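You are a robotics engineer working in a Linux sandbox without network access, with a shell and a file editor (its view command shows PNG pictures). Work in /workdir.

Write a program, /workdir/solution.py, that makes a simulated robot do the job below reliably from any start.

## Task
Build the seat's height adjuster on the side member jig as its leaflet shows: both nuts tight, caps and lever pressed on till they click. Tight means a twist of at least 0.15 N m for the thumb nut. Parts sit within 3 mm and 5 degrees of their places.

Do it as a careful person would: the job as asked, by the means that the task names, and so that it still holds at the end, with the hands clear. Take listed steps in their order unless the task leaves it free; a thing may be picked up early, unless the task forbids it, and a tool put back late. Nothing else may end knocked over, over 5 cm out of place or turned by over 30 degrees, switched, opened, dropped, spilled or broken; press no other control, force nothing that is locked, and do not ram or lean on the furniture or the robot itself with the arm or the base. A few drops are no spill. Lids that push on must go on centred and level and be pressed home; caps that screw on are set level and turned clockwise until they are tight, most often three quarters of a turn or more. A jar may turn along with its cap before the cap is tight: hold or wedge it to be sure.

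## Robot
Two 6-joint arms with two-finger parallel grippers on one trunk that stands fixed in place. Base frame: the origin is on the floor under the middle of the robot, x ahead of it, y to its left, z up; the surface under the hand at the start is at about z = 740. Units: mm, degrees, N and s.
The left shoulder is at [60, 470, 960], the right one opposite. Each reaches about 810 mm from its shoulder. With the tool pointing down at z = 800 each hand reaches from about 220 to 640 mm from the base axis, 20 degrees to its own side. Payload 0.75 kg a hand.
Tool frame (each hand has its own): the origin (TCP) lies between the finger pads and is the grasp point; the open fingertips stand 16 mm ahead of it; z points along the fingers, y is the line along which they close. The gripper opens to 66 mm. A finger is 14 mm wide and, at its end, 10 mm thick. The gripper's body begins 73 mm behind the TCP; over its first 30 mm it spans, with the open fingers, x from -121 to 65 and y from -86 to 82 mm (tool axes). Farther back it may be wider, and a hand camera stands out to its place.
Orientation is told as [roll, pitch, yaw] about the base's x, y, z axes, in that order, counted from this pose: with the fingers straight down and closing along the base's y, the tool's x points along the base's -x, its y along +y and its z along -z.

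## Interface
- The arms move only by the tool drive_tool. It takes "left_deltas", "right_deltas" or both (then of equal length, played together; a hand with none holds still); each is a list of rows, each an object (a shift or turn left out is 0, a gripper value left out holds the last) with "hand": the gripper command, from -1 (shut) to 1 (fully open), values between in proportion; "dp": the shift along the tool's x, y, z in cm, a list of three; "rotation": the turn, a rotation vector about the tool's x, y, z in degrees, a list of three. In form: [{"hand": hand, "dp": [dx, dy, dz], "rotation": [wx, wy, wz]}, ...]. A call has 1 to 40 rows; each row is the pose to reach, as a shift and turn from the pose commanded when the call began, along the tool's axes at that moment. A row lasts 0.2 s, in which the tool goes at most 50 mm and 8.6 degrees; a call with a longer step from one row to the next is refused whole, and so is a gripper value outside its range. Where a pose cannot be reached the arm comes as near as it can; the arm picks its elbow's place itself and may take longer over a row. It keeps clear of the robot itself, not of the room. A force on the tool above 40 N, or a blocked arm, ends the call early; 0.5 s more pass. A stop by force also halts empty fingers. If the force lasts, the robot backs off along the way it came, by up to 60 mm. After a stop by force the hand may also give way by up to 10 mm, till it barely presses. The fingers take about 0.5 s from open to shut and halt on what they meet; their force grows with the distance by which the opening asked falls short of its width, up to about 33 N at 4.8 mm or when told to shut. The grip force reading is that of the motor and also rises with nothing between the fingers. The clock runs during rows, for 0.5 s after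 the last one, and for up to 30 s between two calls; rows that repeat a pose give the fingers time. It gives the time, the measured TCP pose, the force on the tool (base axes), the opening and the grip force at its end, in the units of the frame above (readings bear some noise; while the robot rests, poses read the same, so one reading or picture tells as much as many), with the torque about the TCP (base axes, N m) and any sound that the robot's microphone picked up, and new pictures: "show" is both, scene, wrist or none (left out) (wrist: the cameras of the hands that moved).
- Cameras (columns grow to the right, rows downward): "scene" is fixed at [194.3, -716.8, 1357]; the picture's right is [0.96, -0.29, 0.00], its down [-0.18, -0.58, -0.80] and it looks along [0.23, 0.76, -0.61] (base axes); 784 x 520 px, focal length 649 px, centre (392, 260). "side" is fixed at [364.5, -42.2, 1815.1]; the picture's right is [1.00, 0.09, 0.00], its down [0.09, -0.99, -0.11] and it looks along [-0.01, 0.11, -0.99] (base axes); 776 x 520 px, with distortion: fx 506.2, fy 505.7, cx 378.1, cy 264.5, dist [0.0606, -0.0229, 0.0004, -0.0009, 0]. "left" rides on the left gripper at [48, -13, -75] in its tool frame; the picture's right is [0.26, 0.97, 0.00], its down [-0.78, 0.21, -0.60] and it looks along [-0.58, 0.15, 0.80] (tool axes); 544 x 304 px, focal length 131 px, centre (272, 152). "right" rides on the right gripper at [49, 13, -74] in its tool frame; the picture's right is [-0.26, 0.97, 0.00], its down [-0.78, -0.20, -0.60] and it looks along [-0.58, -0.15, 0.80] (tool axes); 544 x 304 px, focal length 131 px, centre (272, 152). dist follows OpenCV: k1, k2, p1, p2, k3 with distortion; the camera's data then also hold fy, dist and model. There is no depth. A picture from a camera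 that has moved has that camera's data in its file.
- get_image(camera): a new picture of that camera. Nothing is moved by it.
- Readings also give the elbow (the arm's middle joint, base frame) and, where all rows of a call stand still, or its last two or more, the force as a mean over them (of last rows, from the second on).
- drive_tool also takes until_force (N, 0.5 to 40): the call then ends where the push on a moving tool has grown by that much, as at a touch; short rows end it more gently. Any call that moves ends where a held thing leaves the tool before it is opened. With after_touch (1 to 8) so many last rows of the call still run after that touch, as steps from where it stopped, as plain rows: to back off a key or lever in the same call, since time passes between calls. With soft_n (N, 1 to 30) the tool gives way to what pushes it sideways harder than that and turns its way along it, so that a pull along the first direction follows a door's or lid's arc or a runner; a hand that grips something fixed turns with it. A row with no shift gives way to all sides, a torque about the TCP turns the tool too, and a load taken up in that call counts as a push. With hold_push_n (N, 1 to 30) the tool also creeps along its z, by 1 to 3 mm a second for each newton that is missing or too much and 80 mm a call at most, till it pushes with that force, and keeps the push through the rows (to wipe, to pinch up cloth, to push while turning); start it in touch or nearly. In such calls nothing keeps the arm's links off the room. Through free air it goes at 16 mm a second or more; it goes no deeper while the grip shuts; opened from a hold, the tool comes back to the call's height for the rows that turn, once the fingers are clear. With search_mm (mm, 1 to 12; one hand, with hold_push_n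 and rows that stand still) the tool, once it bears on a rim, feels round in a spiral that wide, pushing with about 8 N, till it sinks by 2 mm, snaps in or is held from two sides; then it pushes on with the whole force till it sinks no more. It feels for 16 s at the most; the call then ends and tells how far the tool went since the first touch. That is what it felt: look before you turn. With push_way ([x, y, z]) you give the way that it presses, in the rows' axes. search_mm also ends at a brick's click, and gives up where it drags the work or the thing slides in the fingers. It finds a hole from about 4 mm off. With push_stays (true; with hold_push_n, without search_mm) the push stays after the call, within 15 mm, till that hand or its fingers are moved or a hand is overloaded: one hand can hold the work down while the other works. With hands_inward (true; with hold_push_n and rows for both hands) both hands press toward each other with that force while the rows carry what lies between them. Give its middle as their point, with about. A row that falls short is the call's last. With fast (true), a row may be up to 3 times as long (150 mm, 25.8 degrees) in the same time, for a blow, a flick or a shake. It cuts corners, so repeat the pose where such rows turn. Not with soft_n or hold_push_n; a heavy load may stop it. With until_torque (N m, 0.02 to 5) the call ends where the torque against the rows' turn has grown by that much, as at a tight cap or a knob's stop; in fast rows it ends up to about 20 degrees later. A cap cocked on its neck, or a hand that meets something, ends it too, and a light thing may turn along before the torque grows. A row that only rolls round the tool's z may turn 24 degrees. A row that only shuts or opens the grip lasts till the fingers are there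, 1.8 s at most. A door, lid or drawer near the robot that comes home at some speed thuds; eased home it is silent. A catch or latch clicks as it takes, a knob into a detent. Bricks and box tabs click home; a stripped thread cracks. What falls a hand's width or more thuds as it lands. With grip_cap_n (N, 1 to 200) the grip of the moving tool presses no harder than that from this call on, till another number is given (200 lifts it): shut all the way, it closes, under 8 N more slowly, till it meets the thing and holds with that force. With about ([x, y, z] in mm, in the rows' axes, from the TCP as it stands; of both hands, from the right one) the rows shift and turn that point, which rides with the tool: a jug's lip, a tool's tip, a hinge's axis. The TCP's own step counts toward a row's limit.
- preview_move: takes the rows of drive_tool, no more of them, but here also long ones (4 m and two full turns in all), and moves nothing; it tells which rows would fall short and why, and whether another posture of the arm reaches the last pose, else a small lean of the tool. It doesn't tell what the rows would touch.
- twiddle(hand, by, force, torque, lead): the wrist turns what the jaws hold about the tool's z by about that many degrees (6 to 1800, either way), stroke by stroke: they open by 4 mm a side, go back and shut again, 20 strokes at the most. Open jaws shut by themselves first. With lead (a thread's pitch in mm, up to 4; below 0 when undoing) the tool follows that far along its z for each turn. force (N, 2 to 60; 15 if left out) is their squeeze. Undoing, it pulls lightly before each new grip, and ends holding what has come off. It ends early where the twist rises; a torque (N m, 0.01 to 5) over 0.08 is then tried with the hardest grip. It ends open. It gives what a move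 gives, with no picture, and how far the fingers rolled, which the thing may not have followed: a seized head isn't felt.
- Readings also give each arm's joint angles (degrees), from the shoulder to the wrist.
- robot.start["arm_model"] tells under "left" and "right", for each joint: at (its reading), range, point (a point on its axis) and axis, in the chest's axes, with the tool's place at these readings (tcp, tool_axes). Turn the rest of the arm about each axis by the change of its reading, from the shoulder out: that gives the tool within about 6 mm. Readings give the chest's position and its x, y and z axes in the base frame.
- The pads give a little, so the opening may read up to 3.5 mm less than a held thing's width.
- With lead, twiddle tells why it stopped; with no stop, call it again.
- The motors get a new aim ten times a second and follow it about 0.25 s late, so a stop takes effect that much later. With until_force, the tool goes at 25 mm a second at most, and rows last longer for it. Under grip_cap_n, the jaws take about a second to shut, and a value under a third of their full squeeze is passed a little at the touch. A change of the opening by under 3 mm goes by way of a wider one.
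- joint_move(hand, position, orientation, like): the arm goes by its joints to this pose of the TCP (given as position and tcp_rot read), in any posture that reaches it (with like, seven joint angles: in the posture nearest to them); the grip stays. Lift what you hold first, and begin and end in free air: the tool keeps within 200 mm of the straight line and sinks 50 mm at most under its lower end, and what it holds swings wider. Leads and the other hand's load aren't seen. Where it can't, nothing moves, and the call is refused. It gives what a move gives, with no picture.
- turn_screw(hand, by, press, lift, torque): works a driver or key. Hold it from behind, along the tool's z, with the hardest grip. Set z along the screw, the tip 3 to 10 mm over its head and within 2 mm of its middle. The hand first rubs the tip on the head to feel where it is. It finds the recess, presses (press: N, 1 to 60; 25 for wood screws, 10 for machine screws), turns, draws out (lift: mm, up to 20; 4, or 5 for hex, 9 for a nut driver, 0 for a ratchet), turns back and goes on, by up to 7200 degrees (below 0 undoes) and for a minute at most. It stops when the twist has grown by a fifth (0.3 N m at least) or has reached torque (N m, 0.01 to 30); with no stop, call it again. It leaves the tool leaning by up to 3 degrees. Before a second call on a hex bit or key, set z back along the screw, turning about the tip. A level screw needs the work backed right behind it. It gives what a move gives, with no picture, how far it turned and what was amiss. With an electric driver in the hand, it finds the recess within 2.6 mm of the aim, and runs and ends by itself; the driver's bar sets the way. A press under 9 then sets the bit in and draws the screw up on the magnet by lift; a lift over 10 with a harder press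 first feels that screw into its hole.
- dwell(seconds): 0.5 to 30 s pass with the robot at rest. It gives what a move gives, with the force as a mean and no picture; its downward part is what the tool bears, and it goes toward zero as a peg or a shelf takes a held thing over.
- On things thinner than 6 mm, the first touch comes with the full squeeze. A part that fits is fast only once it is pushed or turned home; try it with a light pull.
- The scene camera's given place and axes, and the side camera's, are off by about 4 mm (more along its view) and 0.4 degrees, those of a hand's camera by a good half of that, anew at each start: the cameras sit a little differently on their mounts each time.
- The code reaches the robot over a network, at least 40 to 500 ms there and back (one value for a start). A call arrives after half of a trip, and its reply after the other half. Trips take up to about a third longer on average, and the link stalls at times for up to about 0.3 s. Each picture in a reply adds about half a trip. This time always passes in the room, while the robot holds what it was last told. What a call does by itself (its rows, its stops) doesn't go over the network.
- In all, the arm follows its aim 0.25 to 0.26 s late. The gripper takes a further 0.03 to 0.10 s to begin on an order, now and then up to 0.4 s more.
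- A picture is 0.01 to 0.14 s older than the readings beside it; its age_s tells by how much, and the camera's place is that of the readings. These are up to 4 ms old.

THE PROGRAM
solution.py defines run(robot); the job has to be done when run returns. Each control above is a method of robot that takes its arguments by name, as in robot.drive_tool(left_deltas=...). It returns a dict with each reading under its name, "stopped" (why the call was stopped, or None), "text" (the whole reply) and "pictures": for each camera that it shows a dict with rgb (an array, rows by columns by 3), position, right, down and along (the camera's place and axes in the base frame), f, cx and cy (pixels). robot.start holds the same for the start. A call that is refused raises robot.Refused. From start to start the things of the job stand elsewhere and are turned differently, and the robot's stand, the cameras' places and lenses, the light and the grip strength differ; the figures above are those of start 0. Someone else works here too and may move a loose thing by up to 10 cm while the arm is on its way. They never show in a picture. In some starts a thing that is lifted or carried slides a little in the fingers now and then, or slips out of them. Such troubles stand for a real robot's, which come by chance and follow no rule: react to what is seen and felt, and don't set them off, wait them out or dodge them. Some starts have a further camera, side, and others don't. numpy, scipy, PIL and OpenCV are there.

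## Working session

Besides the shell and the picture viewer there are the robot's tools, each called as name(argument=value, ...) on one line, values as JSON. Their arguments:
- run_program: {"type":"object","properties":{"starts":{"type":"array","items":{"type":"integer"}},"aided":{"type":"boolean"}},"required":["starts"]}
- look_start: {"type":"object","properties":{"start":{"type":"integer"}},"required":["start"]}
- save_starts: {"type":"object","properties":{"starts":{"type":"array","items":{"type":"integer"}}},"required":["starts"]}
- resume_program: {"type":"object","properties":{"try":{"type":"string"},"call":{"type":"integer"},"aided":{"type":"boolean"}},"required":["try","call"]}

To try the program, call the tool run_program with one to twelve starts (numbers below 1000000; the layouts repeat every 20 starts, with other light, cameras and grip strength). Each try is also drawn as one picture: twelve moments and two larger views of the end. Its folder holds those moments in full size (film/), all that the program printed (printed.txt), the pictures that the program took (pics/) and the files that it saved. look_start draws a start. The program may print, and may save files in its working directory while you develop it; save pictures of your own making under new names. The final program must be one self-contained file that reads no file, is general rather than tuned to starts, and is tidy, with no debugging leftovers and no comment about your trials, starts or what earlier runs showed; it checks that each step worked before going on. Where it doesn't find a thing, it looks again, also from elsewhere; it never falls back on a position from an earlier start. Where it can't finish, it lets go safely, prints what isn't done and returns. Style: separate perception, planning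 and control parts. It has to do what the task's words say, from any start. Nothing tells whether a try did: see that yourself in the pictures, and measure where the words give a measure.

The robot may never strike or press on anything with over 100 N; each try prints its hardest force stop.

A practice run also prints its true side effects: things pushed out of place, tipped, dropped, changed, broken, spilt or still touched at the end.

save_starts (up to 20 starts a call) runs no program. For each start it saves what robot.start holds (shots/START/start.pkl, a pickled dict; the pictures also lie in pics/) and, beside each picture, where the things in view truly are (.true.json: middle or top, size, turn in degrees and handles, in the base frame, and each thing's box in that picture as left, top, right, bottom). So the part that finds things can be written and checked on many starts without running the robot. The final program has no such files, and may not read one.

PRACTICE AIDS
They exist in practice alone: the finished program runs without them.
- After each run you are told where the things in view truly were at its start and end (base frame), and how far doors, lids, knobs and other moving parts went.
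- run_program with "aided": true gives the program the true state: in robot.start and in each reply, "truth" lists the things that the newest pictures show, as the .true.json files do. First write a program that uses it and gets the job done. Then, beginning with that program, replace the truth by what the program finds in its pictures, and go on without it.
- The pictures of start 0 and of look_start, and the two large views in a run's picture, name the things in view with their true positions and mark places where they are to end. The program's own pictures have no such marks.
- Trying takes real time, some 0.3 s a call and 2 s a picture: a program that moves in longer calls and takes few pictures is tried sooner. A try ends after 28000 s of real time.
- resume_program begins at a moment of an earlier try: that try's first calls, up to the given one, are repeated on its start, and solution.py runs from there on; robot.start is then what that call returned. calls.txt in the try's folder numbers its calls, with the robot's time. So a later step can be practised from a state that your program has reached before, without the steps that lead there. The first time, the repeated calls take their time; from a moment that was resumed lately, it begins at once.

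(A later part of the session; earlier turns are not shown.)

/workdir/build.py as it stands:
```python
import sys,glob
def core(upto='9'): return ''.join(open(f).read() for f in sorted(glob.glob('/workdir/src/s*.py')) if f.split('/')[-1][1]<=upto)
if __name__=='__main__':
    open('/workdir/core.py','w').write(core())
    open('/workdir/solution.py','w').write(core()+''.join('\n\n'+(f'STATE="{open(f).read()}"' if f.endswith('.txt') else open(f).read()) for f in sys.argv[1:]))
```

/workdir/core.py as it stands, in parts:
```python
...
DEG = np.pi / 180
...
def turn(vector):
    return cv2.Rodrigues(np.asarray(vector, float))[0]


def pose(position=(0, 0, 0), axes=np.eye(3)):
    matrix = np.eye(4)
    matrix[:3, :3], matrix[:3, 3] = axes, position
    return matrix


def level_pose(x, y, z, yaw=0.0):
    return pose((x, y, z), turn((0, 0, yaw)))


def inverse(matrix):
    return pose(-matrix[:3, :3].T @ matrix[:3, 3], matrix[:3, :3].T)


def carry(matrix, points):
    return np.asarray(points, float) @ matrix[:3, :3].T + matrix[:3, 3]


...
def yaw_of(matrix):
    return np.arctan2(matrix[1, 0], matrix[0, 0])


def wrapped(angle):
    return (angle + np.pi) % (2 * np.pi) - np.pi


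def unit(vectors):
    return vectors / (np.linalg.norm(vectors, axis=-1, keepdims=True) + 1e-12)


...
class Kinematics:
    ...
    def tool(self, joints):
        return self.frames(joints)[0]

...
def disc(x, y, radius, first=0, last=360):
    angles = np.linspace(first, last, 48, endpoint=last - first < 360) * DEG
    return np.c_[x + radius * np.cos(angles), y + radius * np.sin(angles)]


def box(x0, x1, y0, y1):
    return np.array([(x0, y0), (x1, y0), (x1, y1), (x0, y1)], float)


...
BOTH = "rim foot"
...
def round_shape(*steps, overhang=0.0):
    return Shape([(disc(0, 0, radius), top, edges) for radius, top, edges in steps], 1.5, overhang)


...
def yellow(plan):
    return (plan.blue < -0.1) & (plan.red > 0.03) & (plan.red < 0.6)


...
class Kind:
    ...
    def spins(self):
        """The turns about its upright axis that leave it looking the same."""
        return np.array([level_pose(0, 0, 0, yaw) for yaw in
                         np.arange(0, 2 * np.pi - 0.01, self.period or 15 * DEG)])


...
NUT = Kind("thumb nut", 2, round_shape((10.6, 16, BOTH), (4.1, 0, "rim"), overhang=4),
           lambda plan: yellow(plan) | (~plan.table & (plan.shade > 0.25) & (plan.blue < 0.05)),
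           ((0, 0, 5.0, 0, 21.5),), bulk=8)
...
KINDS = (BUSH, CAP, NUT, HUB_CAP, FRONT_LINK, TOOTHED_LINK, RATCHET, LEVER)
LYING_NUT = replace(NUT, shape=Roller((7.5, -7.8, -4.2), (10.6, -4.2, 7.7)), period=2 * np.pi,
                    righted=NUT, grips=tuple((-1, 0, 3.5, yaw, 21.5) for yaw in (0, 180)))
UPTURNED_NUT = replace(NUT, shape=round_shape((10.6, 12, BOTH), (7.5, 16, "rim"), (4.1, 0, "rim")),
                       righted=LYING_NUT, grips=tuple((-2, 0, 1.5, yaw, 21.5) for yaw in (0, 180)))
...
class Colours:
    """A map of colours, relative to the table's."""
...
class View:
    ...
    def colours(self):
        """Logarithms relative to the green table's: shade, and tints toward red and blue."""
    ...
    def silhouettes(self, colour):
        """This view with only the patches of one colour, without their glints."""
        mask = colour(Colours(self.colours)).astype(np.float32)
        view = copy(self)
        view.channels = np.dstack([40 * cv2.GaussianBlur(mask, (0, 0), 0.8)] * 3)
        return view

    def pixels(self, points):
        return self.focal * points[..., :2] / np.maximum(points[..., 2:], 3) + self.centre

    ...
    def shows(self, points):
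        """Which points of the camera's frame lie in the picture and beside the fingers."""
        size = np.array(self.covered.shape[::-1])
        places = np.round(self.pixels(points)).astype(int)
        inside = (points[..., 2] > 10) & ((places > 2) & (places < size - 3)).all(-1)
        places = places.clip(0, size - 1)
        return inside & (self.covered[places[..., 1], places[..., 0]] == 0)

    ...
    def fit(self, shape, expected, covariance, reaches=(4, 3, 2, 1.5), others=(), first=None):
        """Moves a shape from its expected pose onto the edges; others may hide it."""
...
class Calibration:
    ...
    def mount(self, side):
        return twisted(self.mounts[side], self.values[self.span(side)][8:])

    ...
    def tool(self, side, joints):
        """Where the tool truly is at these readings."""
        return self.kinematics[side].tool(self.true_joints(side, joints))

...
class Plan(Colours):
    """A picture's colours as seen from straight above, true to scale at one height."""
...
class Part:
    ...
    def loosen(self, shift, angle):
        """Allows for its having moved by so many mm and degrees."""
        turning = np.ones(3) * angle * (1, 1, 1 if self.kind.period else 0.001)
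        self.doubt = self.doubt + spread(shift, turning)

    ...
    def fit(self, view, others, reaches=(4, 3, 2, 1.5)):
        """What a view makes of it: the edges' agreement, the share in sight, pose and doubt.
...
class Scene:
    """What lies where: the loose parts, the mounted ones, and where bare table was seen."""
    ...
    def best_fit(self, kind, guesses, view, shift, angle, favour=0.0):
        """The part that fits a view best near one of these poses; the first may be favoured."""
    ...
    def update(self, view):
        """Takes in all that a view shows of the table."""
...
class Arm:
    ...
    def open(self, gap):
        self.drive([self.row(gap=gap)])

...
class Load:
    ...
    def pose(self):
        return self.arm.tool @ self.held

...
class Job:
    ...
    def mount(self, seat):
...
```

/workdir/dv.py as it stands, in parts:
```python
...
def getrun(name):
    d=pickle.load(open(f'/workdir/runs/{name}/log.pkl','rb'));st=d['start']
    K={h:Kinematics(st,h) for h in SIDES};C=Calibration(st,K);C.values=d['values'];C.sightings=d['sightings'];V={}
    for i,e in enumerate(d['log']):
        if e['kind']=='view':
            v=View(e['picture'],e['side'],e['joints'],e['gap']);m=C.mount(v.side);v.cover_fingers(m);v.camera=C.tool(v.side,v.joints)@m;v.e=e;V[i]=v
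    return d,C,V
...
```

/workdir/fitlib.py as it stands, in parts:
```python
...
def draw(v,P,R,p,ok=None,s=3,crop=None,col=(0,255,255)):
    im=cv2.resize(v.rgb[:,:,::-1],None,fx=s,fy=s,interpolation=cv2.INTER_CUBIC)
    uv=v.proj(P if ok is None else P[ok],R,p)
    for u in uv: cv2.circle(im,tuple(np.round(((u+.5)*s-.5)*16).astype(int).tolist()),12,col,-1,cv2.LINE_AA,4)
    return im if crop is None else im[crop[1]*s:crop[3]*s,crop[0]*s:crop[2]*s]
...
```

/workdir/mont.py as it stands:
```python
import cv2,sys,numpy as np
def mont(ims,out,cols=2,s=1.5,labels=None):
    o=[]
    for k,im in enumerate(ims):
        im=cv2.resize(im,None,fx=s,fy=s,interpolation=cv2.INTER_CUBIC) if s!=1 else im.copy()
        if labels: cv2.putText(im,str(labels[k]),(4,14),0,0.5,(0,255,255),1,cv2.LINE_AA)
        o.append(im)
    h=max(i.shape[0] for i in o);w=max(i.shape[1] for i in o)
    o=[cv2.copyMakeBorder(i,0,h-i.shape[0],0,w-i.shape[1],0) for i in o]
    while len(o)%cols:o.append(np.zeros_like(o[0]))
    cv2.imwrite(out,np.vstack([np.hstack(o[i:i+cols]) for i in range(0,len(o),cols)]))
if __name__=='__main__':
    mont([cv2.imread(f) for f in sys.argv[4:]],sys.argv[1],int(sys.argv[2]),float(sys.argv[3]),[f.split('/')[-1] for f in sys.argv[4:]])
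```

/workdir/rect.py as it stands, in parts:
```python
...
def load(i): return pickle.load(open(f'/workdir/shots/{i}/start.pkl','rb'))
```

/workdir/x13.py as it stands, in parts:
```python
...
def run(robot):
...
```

View /workdir/v/a.png

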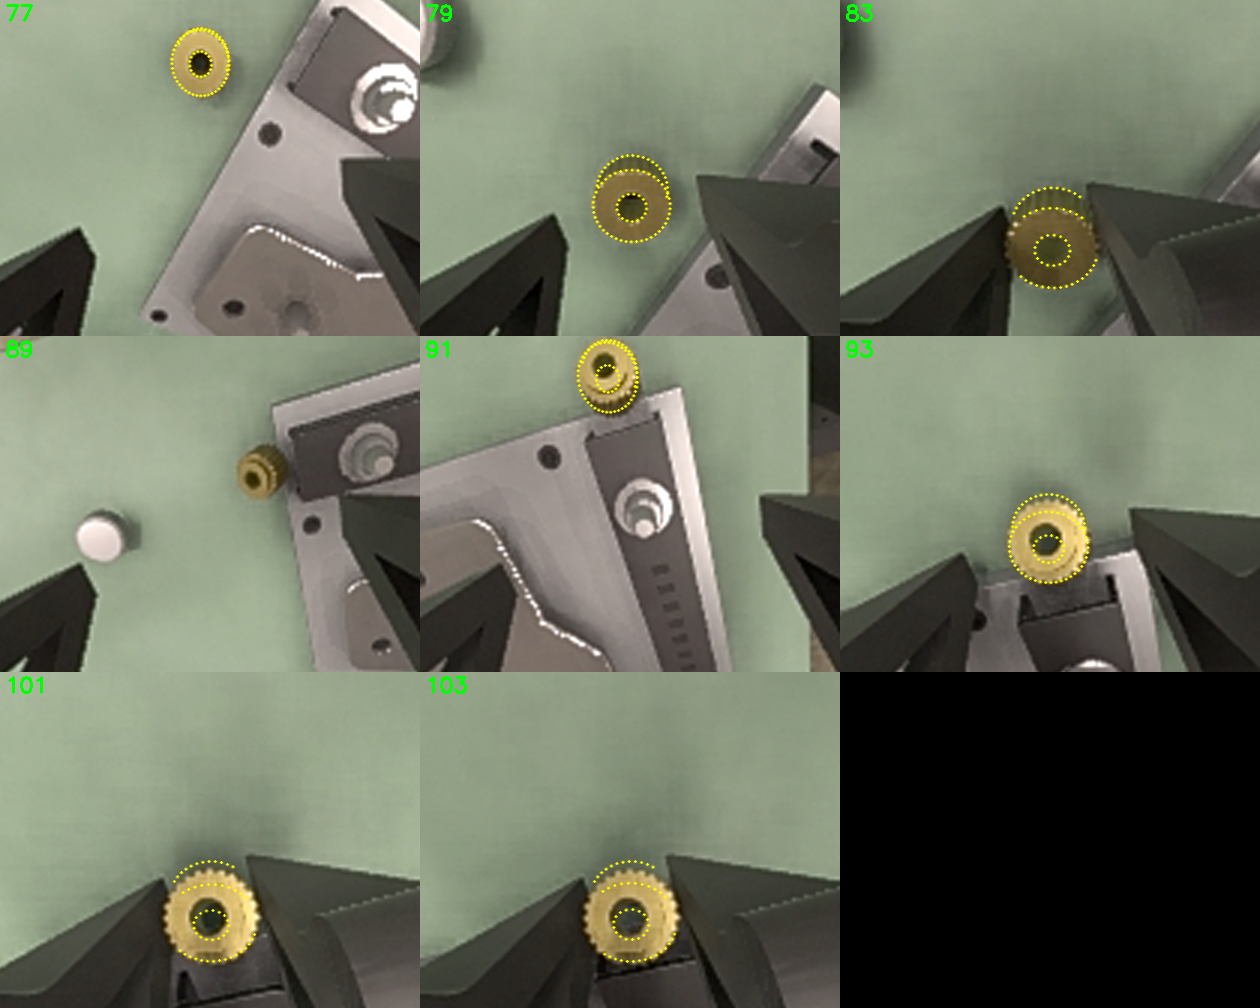

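```bash
cd /workdir; cat > t39.py <<'E'
# montage of raw crops around tracked nuts: t39.py RUN:lo:hi[:step] ...
from dv import *
ALL=KINDS+(LYING_NUT,UPTURNED_NUT);ims=[]
for a in sys.argv[1:]:
    run,lo,hi,*st=a.split(':');d,C,V=getrun(run)
    for i in [j for j in V if int(lo)<=j<=int(hi) and V[j].e.get('parts')][::int(st[0]) if st else 1]:
        v=V[i];k,at=v.e['parts'][0];u=v.pixels(carry(at,np.array([[0,0,8.]])))[0];r=26
        im=cv2.getRectSubPix(np.ascontiguousarray(v.rgb[:,:,::-1]),(2*r,2*r),tuple(map(float,np.round(u))));im=cv2.resize(im,None,fx=3.5,fy=3.5,interpolation=cv2.INTER_CUBIC)
        cv2.putText(im,f'{run[9:]}:{i}',(3,14),0,.5,(0,0,255),1);ims.append(im)
n=7;ims+=[0*ims[0]]*(-len(ims)%n)
cv2.imwrite('v/a.png',np.vstack([np.hstack(ims[i:i+n]) for i in range(0,len(ims),n)]))
E
python3 t39.py 032_start319:60:146 032_start308:55:120 032_start305:60:70 032_start313:50:70 031_start0:76:84
```

```text
(no output)
```

View /workdir/v/a.png

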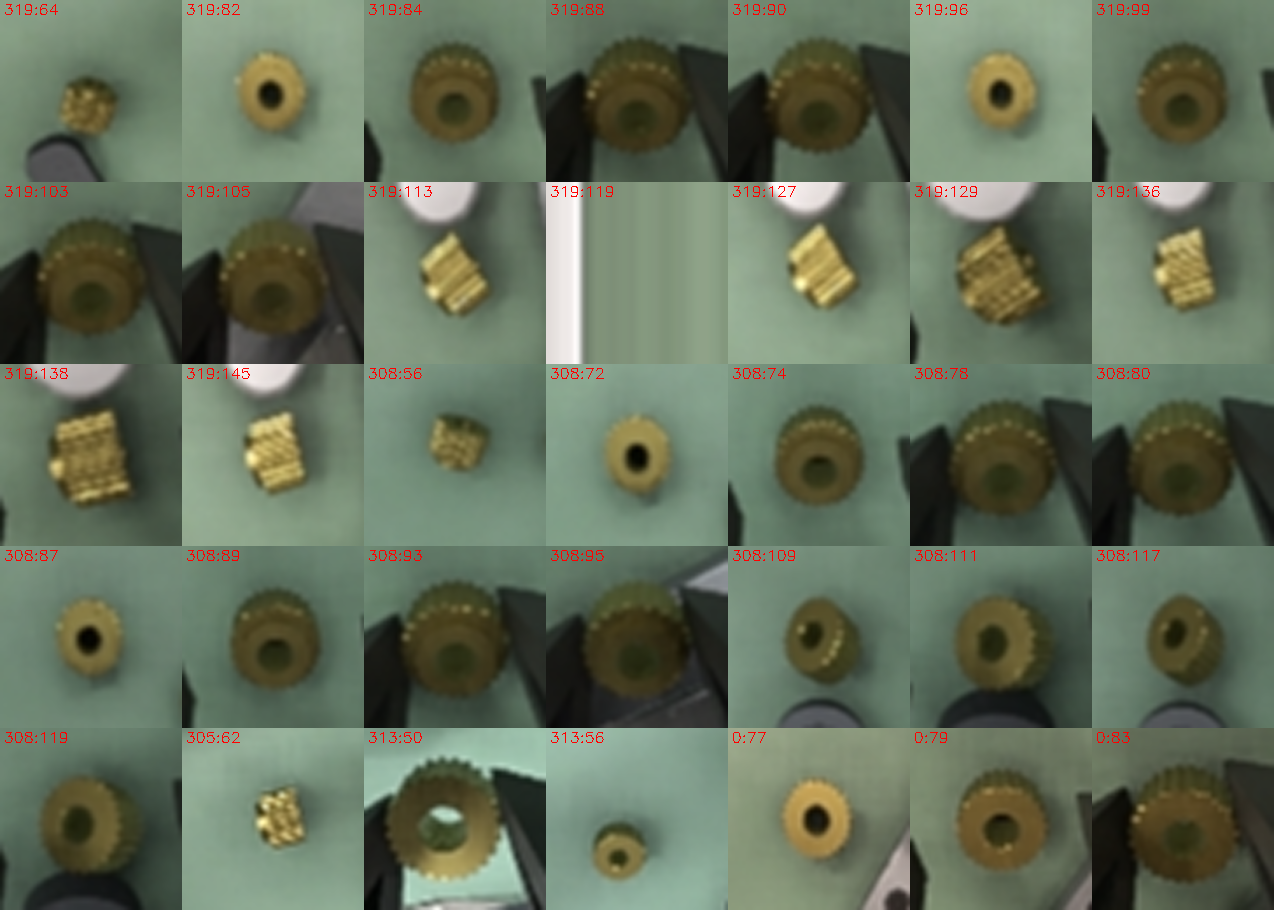

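```bash
cd /workdir; cp -r src src_032; cat > t40.py <<'E'
from dv import *
import time
def nut_regions(eye, rays):
    def off_axis(shares):
        return np.linalg.norm(eye[:2] + rays[..., :2] * shares[..., None], axis=-1)
    foot, neck, top = [(z - eye[2]) / (rays[..., 2] + 1e-9) for z in (0, 4, 16)]
    nearest = -(rays[..., :2] @ eye[:2]) / ((rays[..., :2] ** 2).sum(-1) + 1e-9)
    collar = off_axis(np.clip(nearest, *np.sort([foot, neck], axis=0))) < 7.5
    head = off_axis(np.clip(nearest, *np.sort([neck, top], axis=0))) < 10.6
    end = off_axis(top if eye[2] > 8 else foot)
    face = end < 10.6 if eye[2] > 8 else (end < 7.5) | (off_axis(neck) < 10.6) & ~collar
    return (collar | head) & ~face, face & (end >= 4.1), end < 4.1
POST={'up':(0,8),'down':(180,8),'side':(90,10.6),'heel':(52,10.8)}
def postures(view,at,W=(1,.5,2),T=(-.1,)):
    (x,y,foot),eye=at[:3,3],view.camera[:3,3];cell=.5
    plan=Plan(view,foot+9,(x-27,x+27.1,y-27,y+27.1),cell)
    brass=plan.valid*np.clip((-plan.blue-.04)/.12,0,1)*(plan.red<.7)*(plan.red>-.05)
    sh=plan.shade-np.average(plan.shade,weights=brass+1e-6)
    F=np.dstack([brass*W[0],brass*np.clip(sh,-1,.6)*W[1],brass*plan.red*W[2]]).astype(np.float32)
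    total=(F**2).sum();m=14;inner=plan.places[m:-m,m:-m];P=np.dstack([inner,0*inner[...,0]+foot+9]);out={}
    for name,(heel,h) in POST.items():
        best=(0,)
        for yaw in np.arange(0,360,10 if heel%180 else 360)*DEG:
            into=inverse(level_pose(x,y,foot+h,yaw)@pose(axes=turn((0,heel*DEG,0)))@pose((0,0,-8)))
            e=carry(into,eye);s=0
            for r in nut_regions(e,carry(into,P)-e):
                r=cv2.GaussianBlur(r.astype(np.float32),(0,0),1.2)
                s=s+sum(cv2.matchTemplate(F[...,c],r,cv2.TM_CCORR)**2 for c in range(3))/(r.sum()+1)
            k=np.unravel_index(s.argmax(),s.shape)
            best=max(best,(s[k]/total,yaw/DEG,(k[1]-m)*cell,(k[0]-m)*cell))
        out[name]=best
    return out,F
if __name__=='__main__':
    import glob,os
    D=[]
    for f in sorted(glob.glob('runs/0[23]*/log.pkl')):
        try: d,C,V=getrun(f.split('/')[1])
        except Exception as e: continue
        for i,v in V.items():
            if v.e.get('parts') and v.e['parts'][0][0] in(2,8,9) and v.gap>30:
                C.values=v.e['values'];v.camera=C.tool(v.side,v.joints)@C.mount(v.side);at=v.camera@v.e['parts'][0][1]
                if v.shows(carry(inverse(v.camera),at[None,:3,3]))[0]: del v.e;D.append((f.split('/')[1].replace('_start',':')[1:],i,v,at))
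    pickle.dump(D,open('nuts.pkl','wb'));print(len(D))
E
python3 t40.py; cat > t41.py <<'E'
from t40 import *
D=pickle.load(open('nuts.pkl','rb'));ims=[];t=time.time()
for n,(run,i,v,at) in enumerate(D):
    o,F=postures(v,at);r=sorted(o,key=lambda k:-o[k][0]);u=v.pixels(carry(inverse(v.camera)@at,np.array([[0,0,8.]])))[0]
    im=cv2.resize(cv2.getRectSubPix(np.ascontiguousarray(v.rgb[:,:,::-1]),(44,44),tuple(map(float,np.round(u)))),(104,104),interpolation=cv2.INTER_CUBIC)
    cv2.putText(im,f'{n} {r[0]} {o[r[0]][0]*100:.0f}',(1,11),0,.42,(0,0,255),1);cv2.putText(im,f'{r[1]} -{(o[r[0]][0]-o[r[1]][0])*100:.1f}',(1,100),0,.42,(255,255,255),1);ims.append(im)
print((time.time()-t)/len(D))
n=13;ims+=[0*ims[0]]*(-len(ims)%n)
cv2.imwrite('v/a.png',np.vstack([np.hstack(ims[i:i+n]) for i in range(0,len(ims),n)]))
E
python3 t41.py
```

```text
106
1.264188048974523
```

View /workdir/v/a.png

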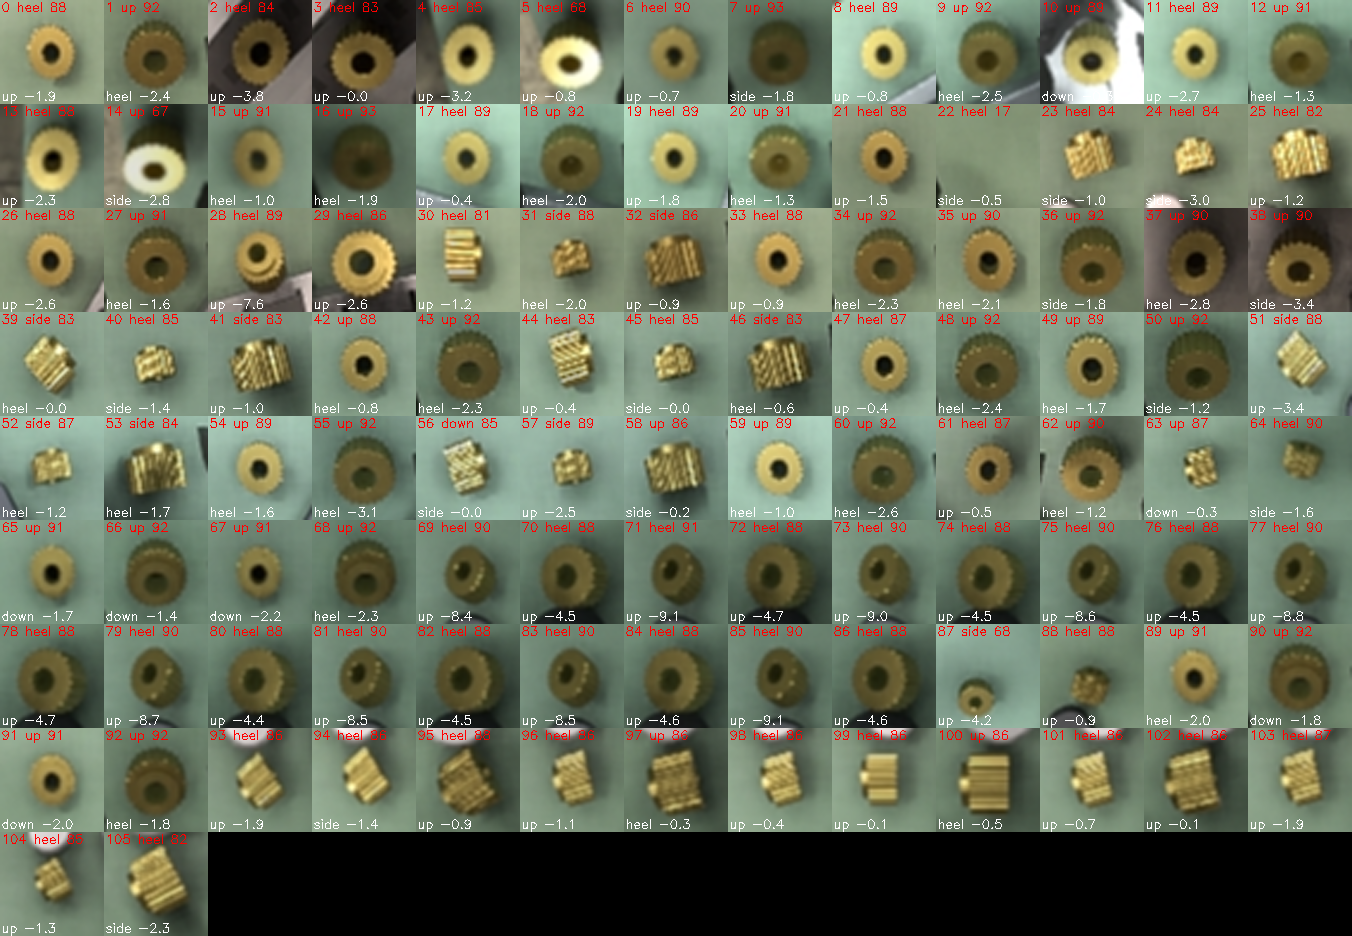

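```bash
cd /workdir; cat > t42.py <<'E'
from dv import *
import time,core
core.note=lambda *a:None
class Toppled(Shape):
    DRUMS = ((7.5, 0.2, 3.8), (10.6, 3.8, 15.7))
    def __init__(self, heel):
        super().__init__([(box(-8, 9, -10.6, 10.6), 21.4, "rim")])
        self.stance = pose((0, 0, 10.7), turn((0, heel, 0))) @ pose((0, 0, -8))
        ring = disc(0, 0, 1)
        circles = [(radius, z, z in ends) for radius, *ends in self.DRUMS for z in (*ends, *np.arange(ends[0] + 1, ends[1], 1.4))]
        circles += [(4.1, 15.7, True)]
        self.points = carry(self.stance, np.vstack([np.insert(radius * ring, 2, z, 1)[::1 + 2 * (radius < 5)] for radius, z, _ in circles]))
        self.directions = np.vstack([(np.insert(ring[:, ::-1] * (-1, 1), 2, 0, 1) if end else np.tile((0, 0, 1), (len(ring), 1)))[::1 + 2 * (radius < 5)] for radius, z, end in circles]) @ self.stance[:3, :3].T
        self.showing = 90
    def hides(self, points, eye):
        points, eye = carry(inverse(self.stance), points), carry(inverse(self.stance), eye)
        rays = eye - points
        nearest = -(points * rays)[:, :2].sum(1) / (rays[:, :2] ** 2).sum(1)
        hidden = np.zeros(len(points), bool)
        for radius, start, end in self.DRUMS:
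            faces = (np.array([[start + 0.03], [end - 0.03]]) - points[:, 2]) / (rays[:, 2] + 1e-9)
            passing = points + rays * np.clip(nearest, *np.sort(faces, axis=0))[:, None]
            hidden |= np.linalg.norm(passing[:, :2], axis=1) < radius - 0.03
        return hidden & ~((points[:, 2] > 15.6) & (unit(rays)[:, 2] > 0.3))
SIDE=replace(LYING_NUT,shape=Toppled(90*DEG));HEEL=replace(LYING_NUT,shape=Toppled(52*DEG))
DOWN=replace(UPTURNED_NUT,shape=round_shape((10.6, 12, BOTH), (7.5, 16, ""), (4.1, 0, "rim")))
def bore(view,part):
    face=part.pose@getattr(part.kind.shape,'stance',np.eye(4));vals=[]
    for radii in ((1,2.5),(5.6,6.6)):
        p=np.insert(np.vstack([disc(0,0,r) for r in radii]),2,16,1);u=view.pixels(carry(inverse(view.camera)@face,p)).astype(np.float32)
        vals.append(cv2.remap(view.colours,u[None,:,0],u[None,:,1],cv2.INTER_LINEAR)[0]@(1,1,0))
    return (np.percentile(vals[1],10)-np.percentile(vals[0],90))
def analyse(v,at):
    S=Scene.__new__(Scene);S.things=lambda *a:[];doubt=(3,3,.4),(.1,.1,10);at=level_pose(*at[:3,3]);o={}
    for n,k in(('up',NUT),('down',DOWN)):
        p=S.best_fit(k,[at],v,*doubt);o[n]=(p.agreement,bore(v,p),p)
    sil=v.silhouettes(yellow)
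    for n,k in(('heel',HEEL),('side',SIDE)):
        L=[]
        for spin in NUT.spins[::2]:
            p=S.best_fit(k,[at@spin],sil if n=='side' else v,*doubt);a=p.agreement
            if n=='side':
                p.loosen((.5,.5,.3),(.1,.1,1));b,_,p.pose,p.doubt=p.fit(v,[],(2,1.5));a=(a+b)/2
            L.append((a,bore(v,p),p))
        o[n]=max(L,key=lambda t:t[0]+(n=='heel')*np.clip(t[1],-.2,.2))
    return o
truth={}
for k in (23,24,25,30,31,32,39,40,41,44,45,46,51,52,53,56,57,58,63,64,88,*range(93,106)): truth[k]='side'
for k in range(69,87): truth[k]='heel'
for k in (65,66,67,68,89,90,91,92): truth[k]='down'
truth.update({28:'askew',29:'askew',22:'none',87:'up?'})
if __name__=='__main__':
    D=pickle.load(open('nuts.pkl','rb'));t=time.time();R=[]
    for n,(run,i,v,at) in enumerate(D):
        if 73<=n<=84: continue
        o=analyse(v,at);ray=v.camera[:3,3]-at[:3,3];R.append((truth.get(n,'up'),n,np.degrees(np.arctan2(np.hypot(*ray[:2]),ray[2]-10)),np.linalg.norm(ray),o))
    print((time.time()-t)/len(R))
    for tr,n,sl,di,o in sorted(R,key=lambda r:(r[0],r[2]>18)): print(f'{tr:5}{n:4}{sl:3.0f}{di:4.0f} |',' | '.join(f'{o[k][0]*100:3.0f} {o[k][1]*100:4.0f}' for k in o),f"{yaw_of(o['side' if tr=='side' else 'heel'][2].pose)/DEG:5.0f}" if tr in('side','heel') else '')
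E
python3 t42.py
```

```text
0.858832318732079
askew  28  7 183 |  71 -123 |  73 -111 |  88   93 |  61  -51 
askew  29 27 122 |  64  -76 |  58   64 |  75  109 |  69  -44 
down   65  6 184 |  91  131 |  99  124 |  71  -46 |  67   -8 
down   67  6 184 |  96  151 |  99  135 |  67  -81 |  65  -20 
down   89  8 182 |  89  118 |  94  113 |  73  -79 |  73  -10 
down   91  8 183 |  91  111 |  95  106 |  64 -101 |  66   -6 
down   66 23 123 |  80   40 |  94   38 |  60  -67 |  66  -42 
down   68 24 124 |  77   46 |  93   43 |  58  -33 |  66  -35 
down   90 24 124 |  74   38 |  92   39 |  69  -64 |  65  -31 
down   92 25 124 |  79   34 |  93   44 |  68  -63 |  68  -16 
heel   69  5 184 |  68  -19 |  64  -20 |  85   39 |  54  -71  -146
heel   71  4 182 |  61  -30 |  54  -27 |  81   52 |  55  -21  -145
heel   85  4 184 |  64  -38 |  56  -35 |  81   47 |  53   -6  -145
heel   70 25 124 |  40   55 |  48   11 |  63   30 |  62  -67  -143
heel   72 25 121 |  37  -89 |  37  -34 |  71   17 |  65  -55  -140
heel   86 25 122 |  39  -94 |  35  -30 |  73   37 |  63  -68  -142
none   22 24 124 |   2  -12 |   4  -13 |   6   -2 |   4   -4 
side   23  6 185 |  71  -33 |  74  -36 |  72  -51 |  76  -26     1
side   24 13 196 |  71  -32 |  74  -29 |  83 -128 |  76  -20     2
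side   25  8 131 |  63  -40 |  72  -46 |  73 -144 |  69  -31    -0
side   30  6 185 |  68  -81 |  76  -73 |  74  -98 |  83  -46   -58
side   31 13 194 |  66  -49 |  72  -51 |  73  -76 |  98  -10   -59
side   32  8 130 |  68  -39 |  78  -35 |  82  -94 |  80  -21   -58
side   39  6 180 |  70  -45 |  64  -48 |  84  -60 |  84  -61   -13
side   40 12 193 |  63  -64 |  77  -64 |  83 -103 |  81 -130   -21
side   41  6 128 |  71  -64 |  74  -70 |  76 -129 |  77  -98   -18
side   44  7 181 |  69  -68 |  72  -67 |  77  -69 |  78  -47   -53
side   45 12 194 |  75  -50 |  80  -48 |  82 -124 |  90  -34   -61
side   46  5 127 |  68  -68 |  61  -65 |  77 -114 |  73  -71   -60
side   51  8 180 |  63  -47 |  67  -50 |  61  -12 |  93  -59   164
side   52 12 194 |  75  -37 |  76  -37 |  76  -61 |  92  -71   166
side   53  7 127 |  73  -64 |  67  -64 |  74 -116 |  75  -16   163
side   56  7 180 |  78  -55 |  84  -55 |  82  -77 |  88  -55   -55
side   57 12 193 |  64  -58 |  72  -56 |  78  -88 |  96  -69   -57
side   58  8 128 |  65  -40 |  60  -49 |  66 -133 |  83  -74   -58
side   93  7 184 |  52  -29 |  57  -27 |  70  -50 |  80  -55   112
side   94  8 183 |  60  -48 |  54  -60 |  61  -16 |  70  -57   117
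side   96  7 183 |  72  -19 |  69  -21 |  72  -88 |  75  -38    89
side   98  7 184 |  60  -56 |  65  -57 |  74  -84 |  76  -40    89
side   99  7 182 |  68  -27 |  66  -24 |  66  -36 |  70  -17    89
side  101  7 183 |  66  -44 |  71  -46 |  69  -28 |  65  -56   -77
side  103  7 183 |  65  -44 |  66  -42 |  69  -53 |  65  -62   -78
side  104 12 196 |  65  -36 |  64  -43 |  71  -85 |  55  -26   -59
side  105  7 126 |  49  -35 |  50  -39 |  61  -95 |  67 -125   -76
side   63 25 197 |  68  -63 |  73  -72 |  78  -87 |  74 -130   -89
side   64 24 199 |  59  -17 |  49  -21 |  55   -5 |  72  -23   -32
side   88 25 198 |  73  -64 |  61  -92 |  89   -6 |  93   -5   -27
side   95 25 124 |  64  -34 |  64  -30 |  68 -103 |  72  -76   111
side   97 25 123 |  67  -25 |  57  -38 |  68 -105 |  69  -71    93
side  100 25 124 |  64  -25 |  56  -26 |  69  -38 |  62  -68   -88
side  102 25 123 |  67  -34 |  56  -44 |  68  -60 |  66  -63   110
up      0  6 185 |  91  143 |  93  132 |  66 -122 |  63   -4 
up      2  9 156 |  88  165 |  83  165 |  68  -59 |  57  -17 
up      4 13 178 |  94  150 |  82  103 |  69  -15 |  58   -8 
up      6 11 180 |  93   99 |  84   77 |  62 -141 |  65   -5 
up      8  8 188 |  89  140 |  87  112 |  63 -143 |  63   -5 
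up     11  7 186 |  92  145 |  92  129 |  62  -45 |  59   -5 
up     13 15 174 |  90  126 |  84   90 |  71 -162 |  61   -6 
up     15 13 177 |  94   88 |  93   74 |  67 -126 |  66  -15 
up     17  9 184 |  94  104 |  85   79 |  65 -137 |  64   -6 
up     19  7 187 |  93  129 |  93  111 |  60  -25 |  62   -3 
up     21  6 185 |  94  152 |  91  140 |  69  -45 |  64  -12 
up     26  6 184 |  96  142 |  98  126 |  65 -112 |  59  -12 
up     33  6 184 |  99  135 |  99  116 |  60 -198 |  63   -3 
up     35 12 176 |  96   86 |  90   82 |  73 -191 |  69   -4 
up     37 11 154 |  93   92 |  83   93 |  69  -17 |  63   -5 
up     42  7 179 | 100  150 |  99  128 |  74 -137 |  72   -6 
up     47  6 182 | 100  162 | 100  149 |  74 -141 |  62   -4 
up     49 13 172 |  98  110 |  86  104 |  74 -165 |  71   -3 
up     54  8 184 |  95  123 |  94  114 |  71  -97 |  69   -4 
up     59  7 183 |  93  135 |  95  122 |  64 -182 |  66   -4 
up     61  8 185 |  93  120 |  82   93 |  72  -18 |  71   -3 
up      1 23 125 |  96   52 |  90   18 |  65  -15 |  71  -19 
up      3 26 123 |  87  193 |  79   47 |  65  -17 |  64 -203 
up      5 35 124 |  92  119 |  78  -28 |  43   -3 |  59  -93 
up      7 31 125 |  87   37 |  73  -17 |  53  -13 |  81  -46 
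up      9 26 129 |  93   54 |  83   18 |  61  -36 |  65  -64 
up     10 28 133 |  94  116 |  55  109 |  70 -128 |  64 -107 
up     12 25 128 |  96   17 |  79   -5 |  54  -11 |  67  -31 
up     14 38 122 |  92  123 |  72  -39 |  35   -4 |  55  -65 
up     16 34 123 |  81   31 |  65  -22 |  57   -9 |  84  -28 
up     18 28 125 |  96   42 |  81    6 |  65  -25 |  70  -50 
up     20 26 128 |  90   21 |  76   -0 |  59  -15 |  66  -24 
up     27 23 125 | 100   56 |  88   23 |  76  -15 |  65  -77 
up     34 23 126 | 100   49 |  92   21 |  72  -13 |  65  -72 
up     36 34 122 |  96   67 |  81  -52 |  60  -44 |  80  -38 
up     38 30 122 |  92  103 |  82    7 |  57  -15 |  72 -104 
up     43 25 121 |  96   42 |  82   18 |  71  -62 |  62  -29 
up     48 25 122 |  96   41 |  88   14 |  63  -47 |  68  -13 
up     50 36 119 | 100   65 |  80  -47 |  64  -22 |  80  -22 
up     55 25 122 |  98   54 |  83    8 |  64  -63 |  67  -72 
up     60 25 122 |  98   43 |  89    8 |  72  -50 |  67  -21 
up     62 26 127 |  96   64 |  89   28 |  76  -68 |  67  -54 
up?    87 25 197 |  55  -16 |  45  -16 |  52   -4 |  29  -56 
```

```bash
cd /workdir; cat > t43.py <<'E'
from t42 import *
D=pickle.load(open('nuts.pkl','rb'));ims=[]
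for n in (23,25,39,44,58,63,64,93,94,95,96,99,100,101,102,103,104,105):
    run,i,v,at=D[n];p=analyse(v,at)['side'][2];u=v.pixels(carry(inverse(v.camera)@at,np.array([[0,0,8.]])))[0];r=22
    crop=(u[0]-r,u[1]-r,u[0]+r,u[1]+r);a=draw(v,[(SIDE.shape,inverse(v.camera)@p.pose)],5,crop)
    w=copy(v);w.rgb=np.clip(128+v.colours[...,[1,2,2]]*(0,-200,-200),0,255).astype(np.uint8);w.rgb[...,0]=255*yellow(Colours(v.colours));b=draw(w,[],5,crop)
    a=cv2.resize(np.vstack([a,b]),(150,300));cv2.putText(a,str(n),(2,14),0,.5,(0,0,255),1);ims.append(a)
n=9;cv2.imwrite('v/a.png',np.vstack([np.hstack(ims[i:i+n]) for i in range(0,len(ims),n)]))
E
python3 t43.py
```

```text
(no output)
```

View /workdir/v/a.png

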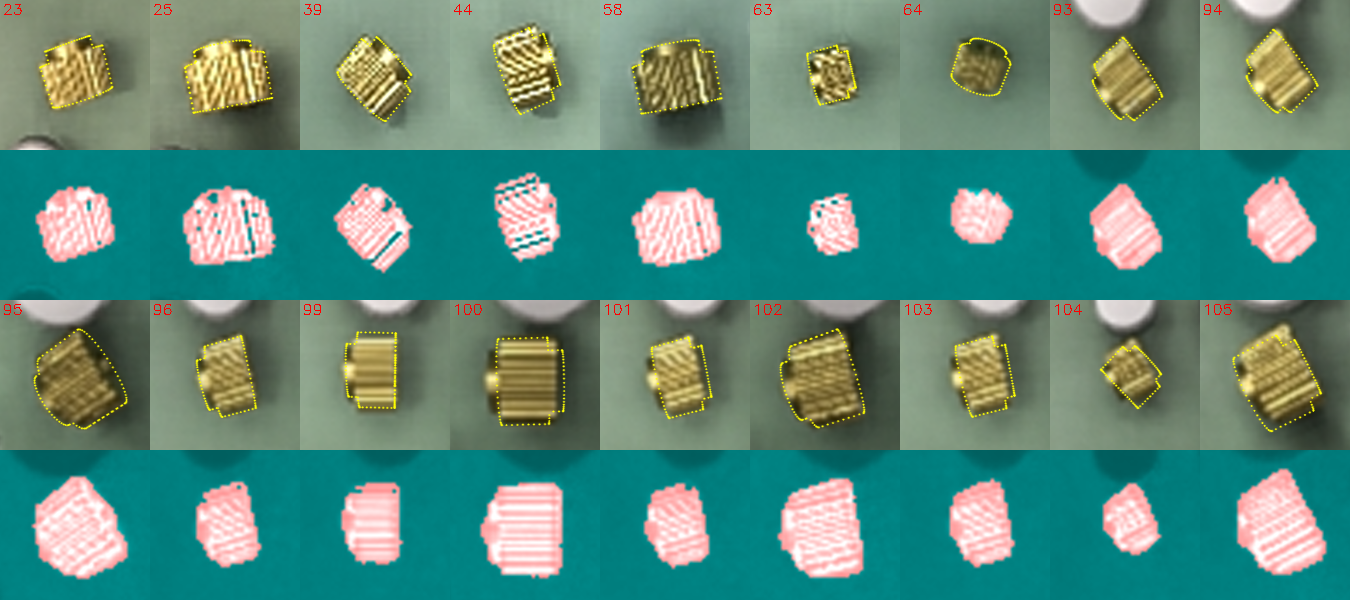

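```bash
cd /workdir; cat > t44.py <<'E'
from t42 import *
D=pickle.load(open('nuts.pkl','rb'))
true={23:0,24:0,25:0,30:-58,31:-58,32:-58,39:-17,40:-17,41:-17,44:-58,45:-58,46:-58,51:164,52:164,53:164,56:-57,57:-57,58:-57,63:None,64:None,88:None,93:112,94:112,95:112,**{k:95 for k in range(96,106)}}
S=Scene.__new__(Scene);S.things=lambda *a:[]
for lo,hi,close,blur in ((0,.45,3,.5),(.1,.6,3,.5),(.15,.45,3,.7),(.2,.8,3,.7),(.15,.45,0,.8)):
    out=[]
    for n,tr in true.items():
        run,i,v,at=D[n];w=copy(v);c=np.clip(-v.colours[...,2],lo,hi).astype(np.float32)
        if close:c=cv2.morphologyEx(c,cv2.MORPH_CLOSE,np.ones((close,close)))
        w.channels=cv2.GaussianBlur(c,(0,0),blur)[...,None].repeat(3,2)*40/(hi-lo)
        P=[S.best_fit(SIDE,[level_pose(*at[:3,3])@s],w,(3,3,.4),(.1,.1,10)) for s in NUT.spins[::2]];b=max(P,key=lambda p:p.agreement)
        o=max(p.agreement for p in P if p.pose[:3,0]@b.pose[:3,0]<.7)
        out.append(f"{b.agreement*100:.0f}/{(b.agreement-o)*100:.0f}"+(f"({yaw_of(b.pose)/DEG:.0f})" if tr is None else '!'*int(abs(wrapped(yaw_of(b.pose)-tr*DEG))>25*DEG)))
    print(lo,hi,close,' '.join(out))
E
python3 t44.py
```

```text
0 0.45 3 73/15 80/17 77/18 80/21 98/23 79/14 85/24 89/21 75/14 88/38 94/32 84/40 87/34 88/16 80/34 78/9 100/26 76/22 92/18(92) 72/5(137) 88/11(-33) 87/16 70/10! 82/29 86/20 80/7 90/8 64/4 73/8 63/6 79/4 76/3! 70/6! 63/10
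0.1 0.6 3 78/14 80/16 74/8 68/8 89/25 73/22 83/28 88/26 78/27 79/22 94/34 86/34 72/25 82/29 69/23 59/4 88/24 71/8 87/19(89) 56/0(55) 80/5(-48) 88/22 80/7 72/9 86/21 82/9 80/3 67/4! 84/14 71/10 82/10 63/0! 70/19 77/28
0.15 0.45 3 78/11 89/25 71/9 87/28 88/29 79/19 86/25 90/30 77/15 87/20 90/29 88/43 67/22 66/11 75/33 50/1 83/30 72/29 86/29(87) 58/5(131) 77/5(51) 87/21 82/13 84/31 76/17 85/28 83/18 64/7 85/19 76/11 81/12 77/13 79/24 80/20
0.2 0.8 3 61/4 86/28 63/1 57/12! 60/0 60/16 61/3 75/13 60/7 51/1! 76/17 63/13 48/10 51/7! 55/11 44/3! 63/0 60/7 67/17(88) 54/3(57) 49/0(-96) 60/4 73/12 69/9 56/8 75/23 57/0 64/10 78/14 53/2 74/11 60/3! 54/6 72/27
0.15 0.45 0 71/10 77/4! 72/6 74/8 94/33 77/12 80/15 84/17 83/25 87/23 82/18 84/17 67/19 77/21 76/23 55/5 88/25 72/13 82/14(87) 58/0(-118) 71/0(53) 84/21 78/8 81/24 77/7 82/23 73/7 73/15 81/19 71/5 81/7 70/11 68/10 81/23
```

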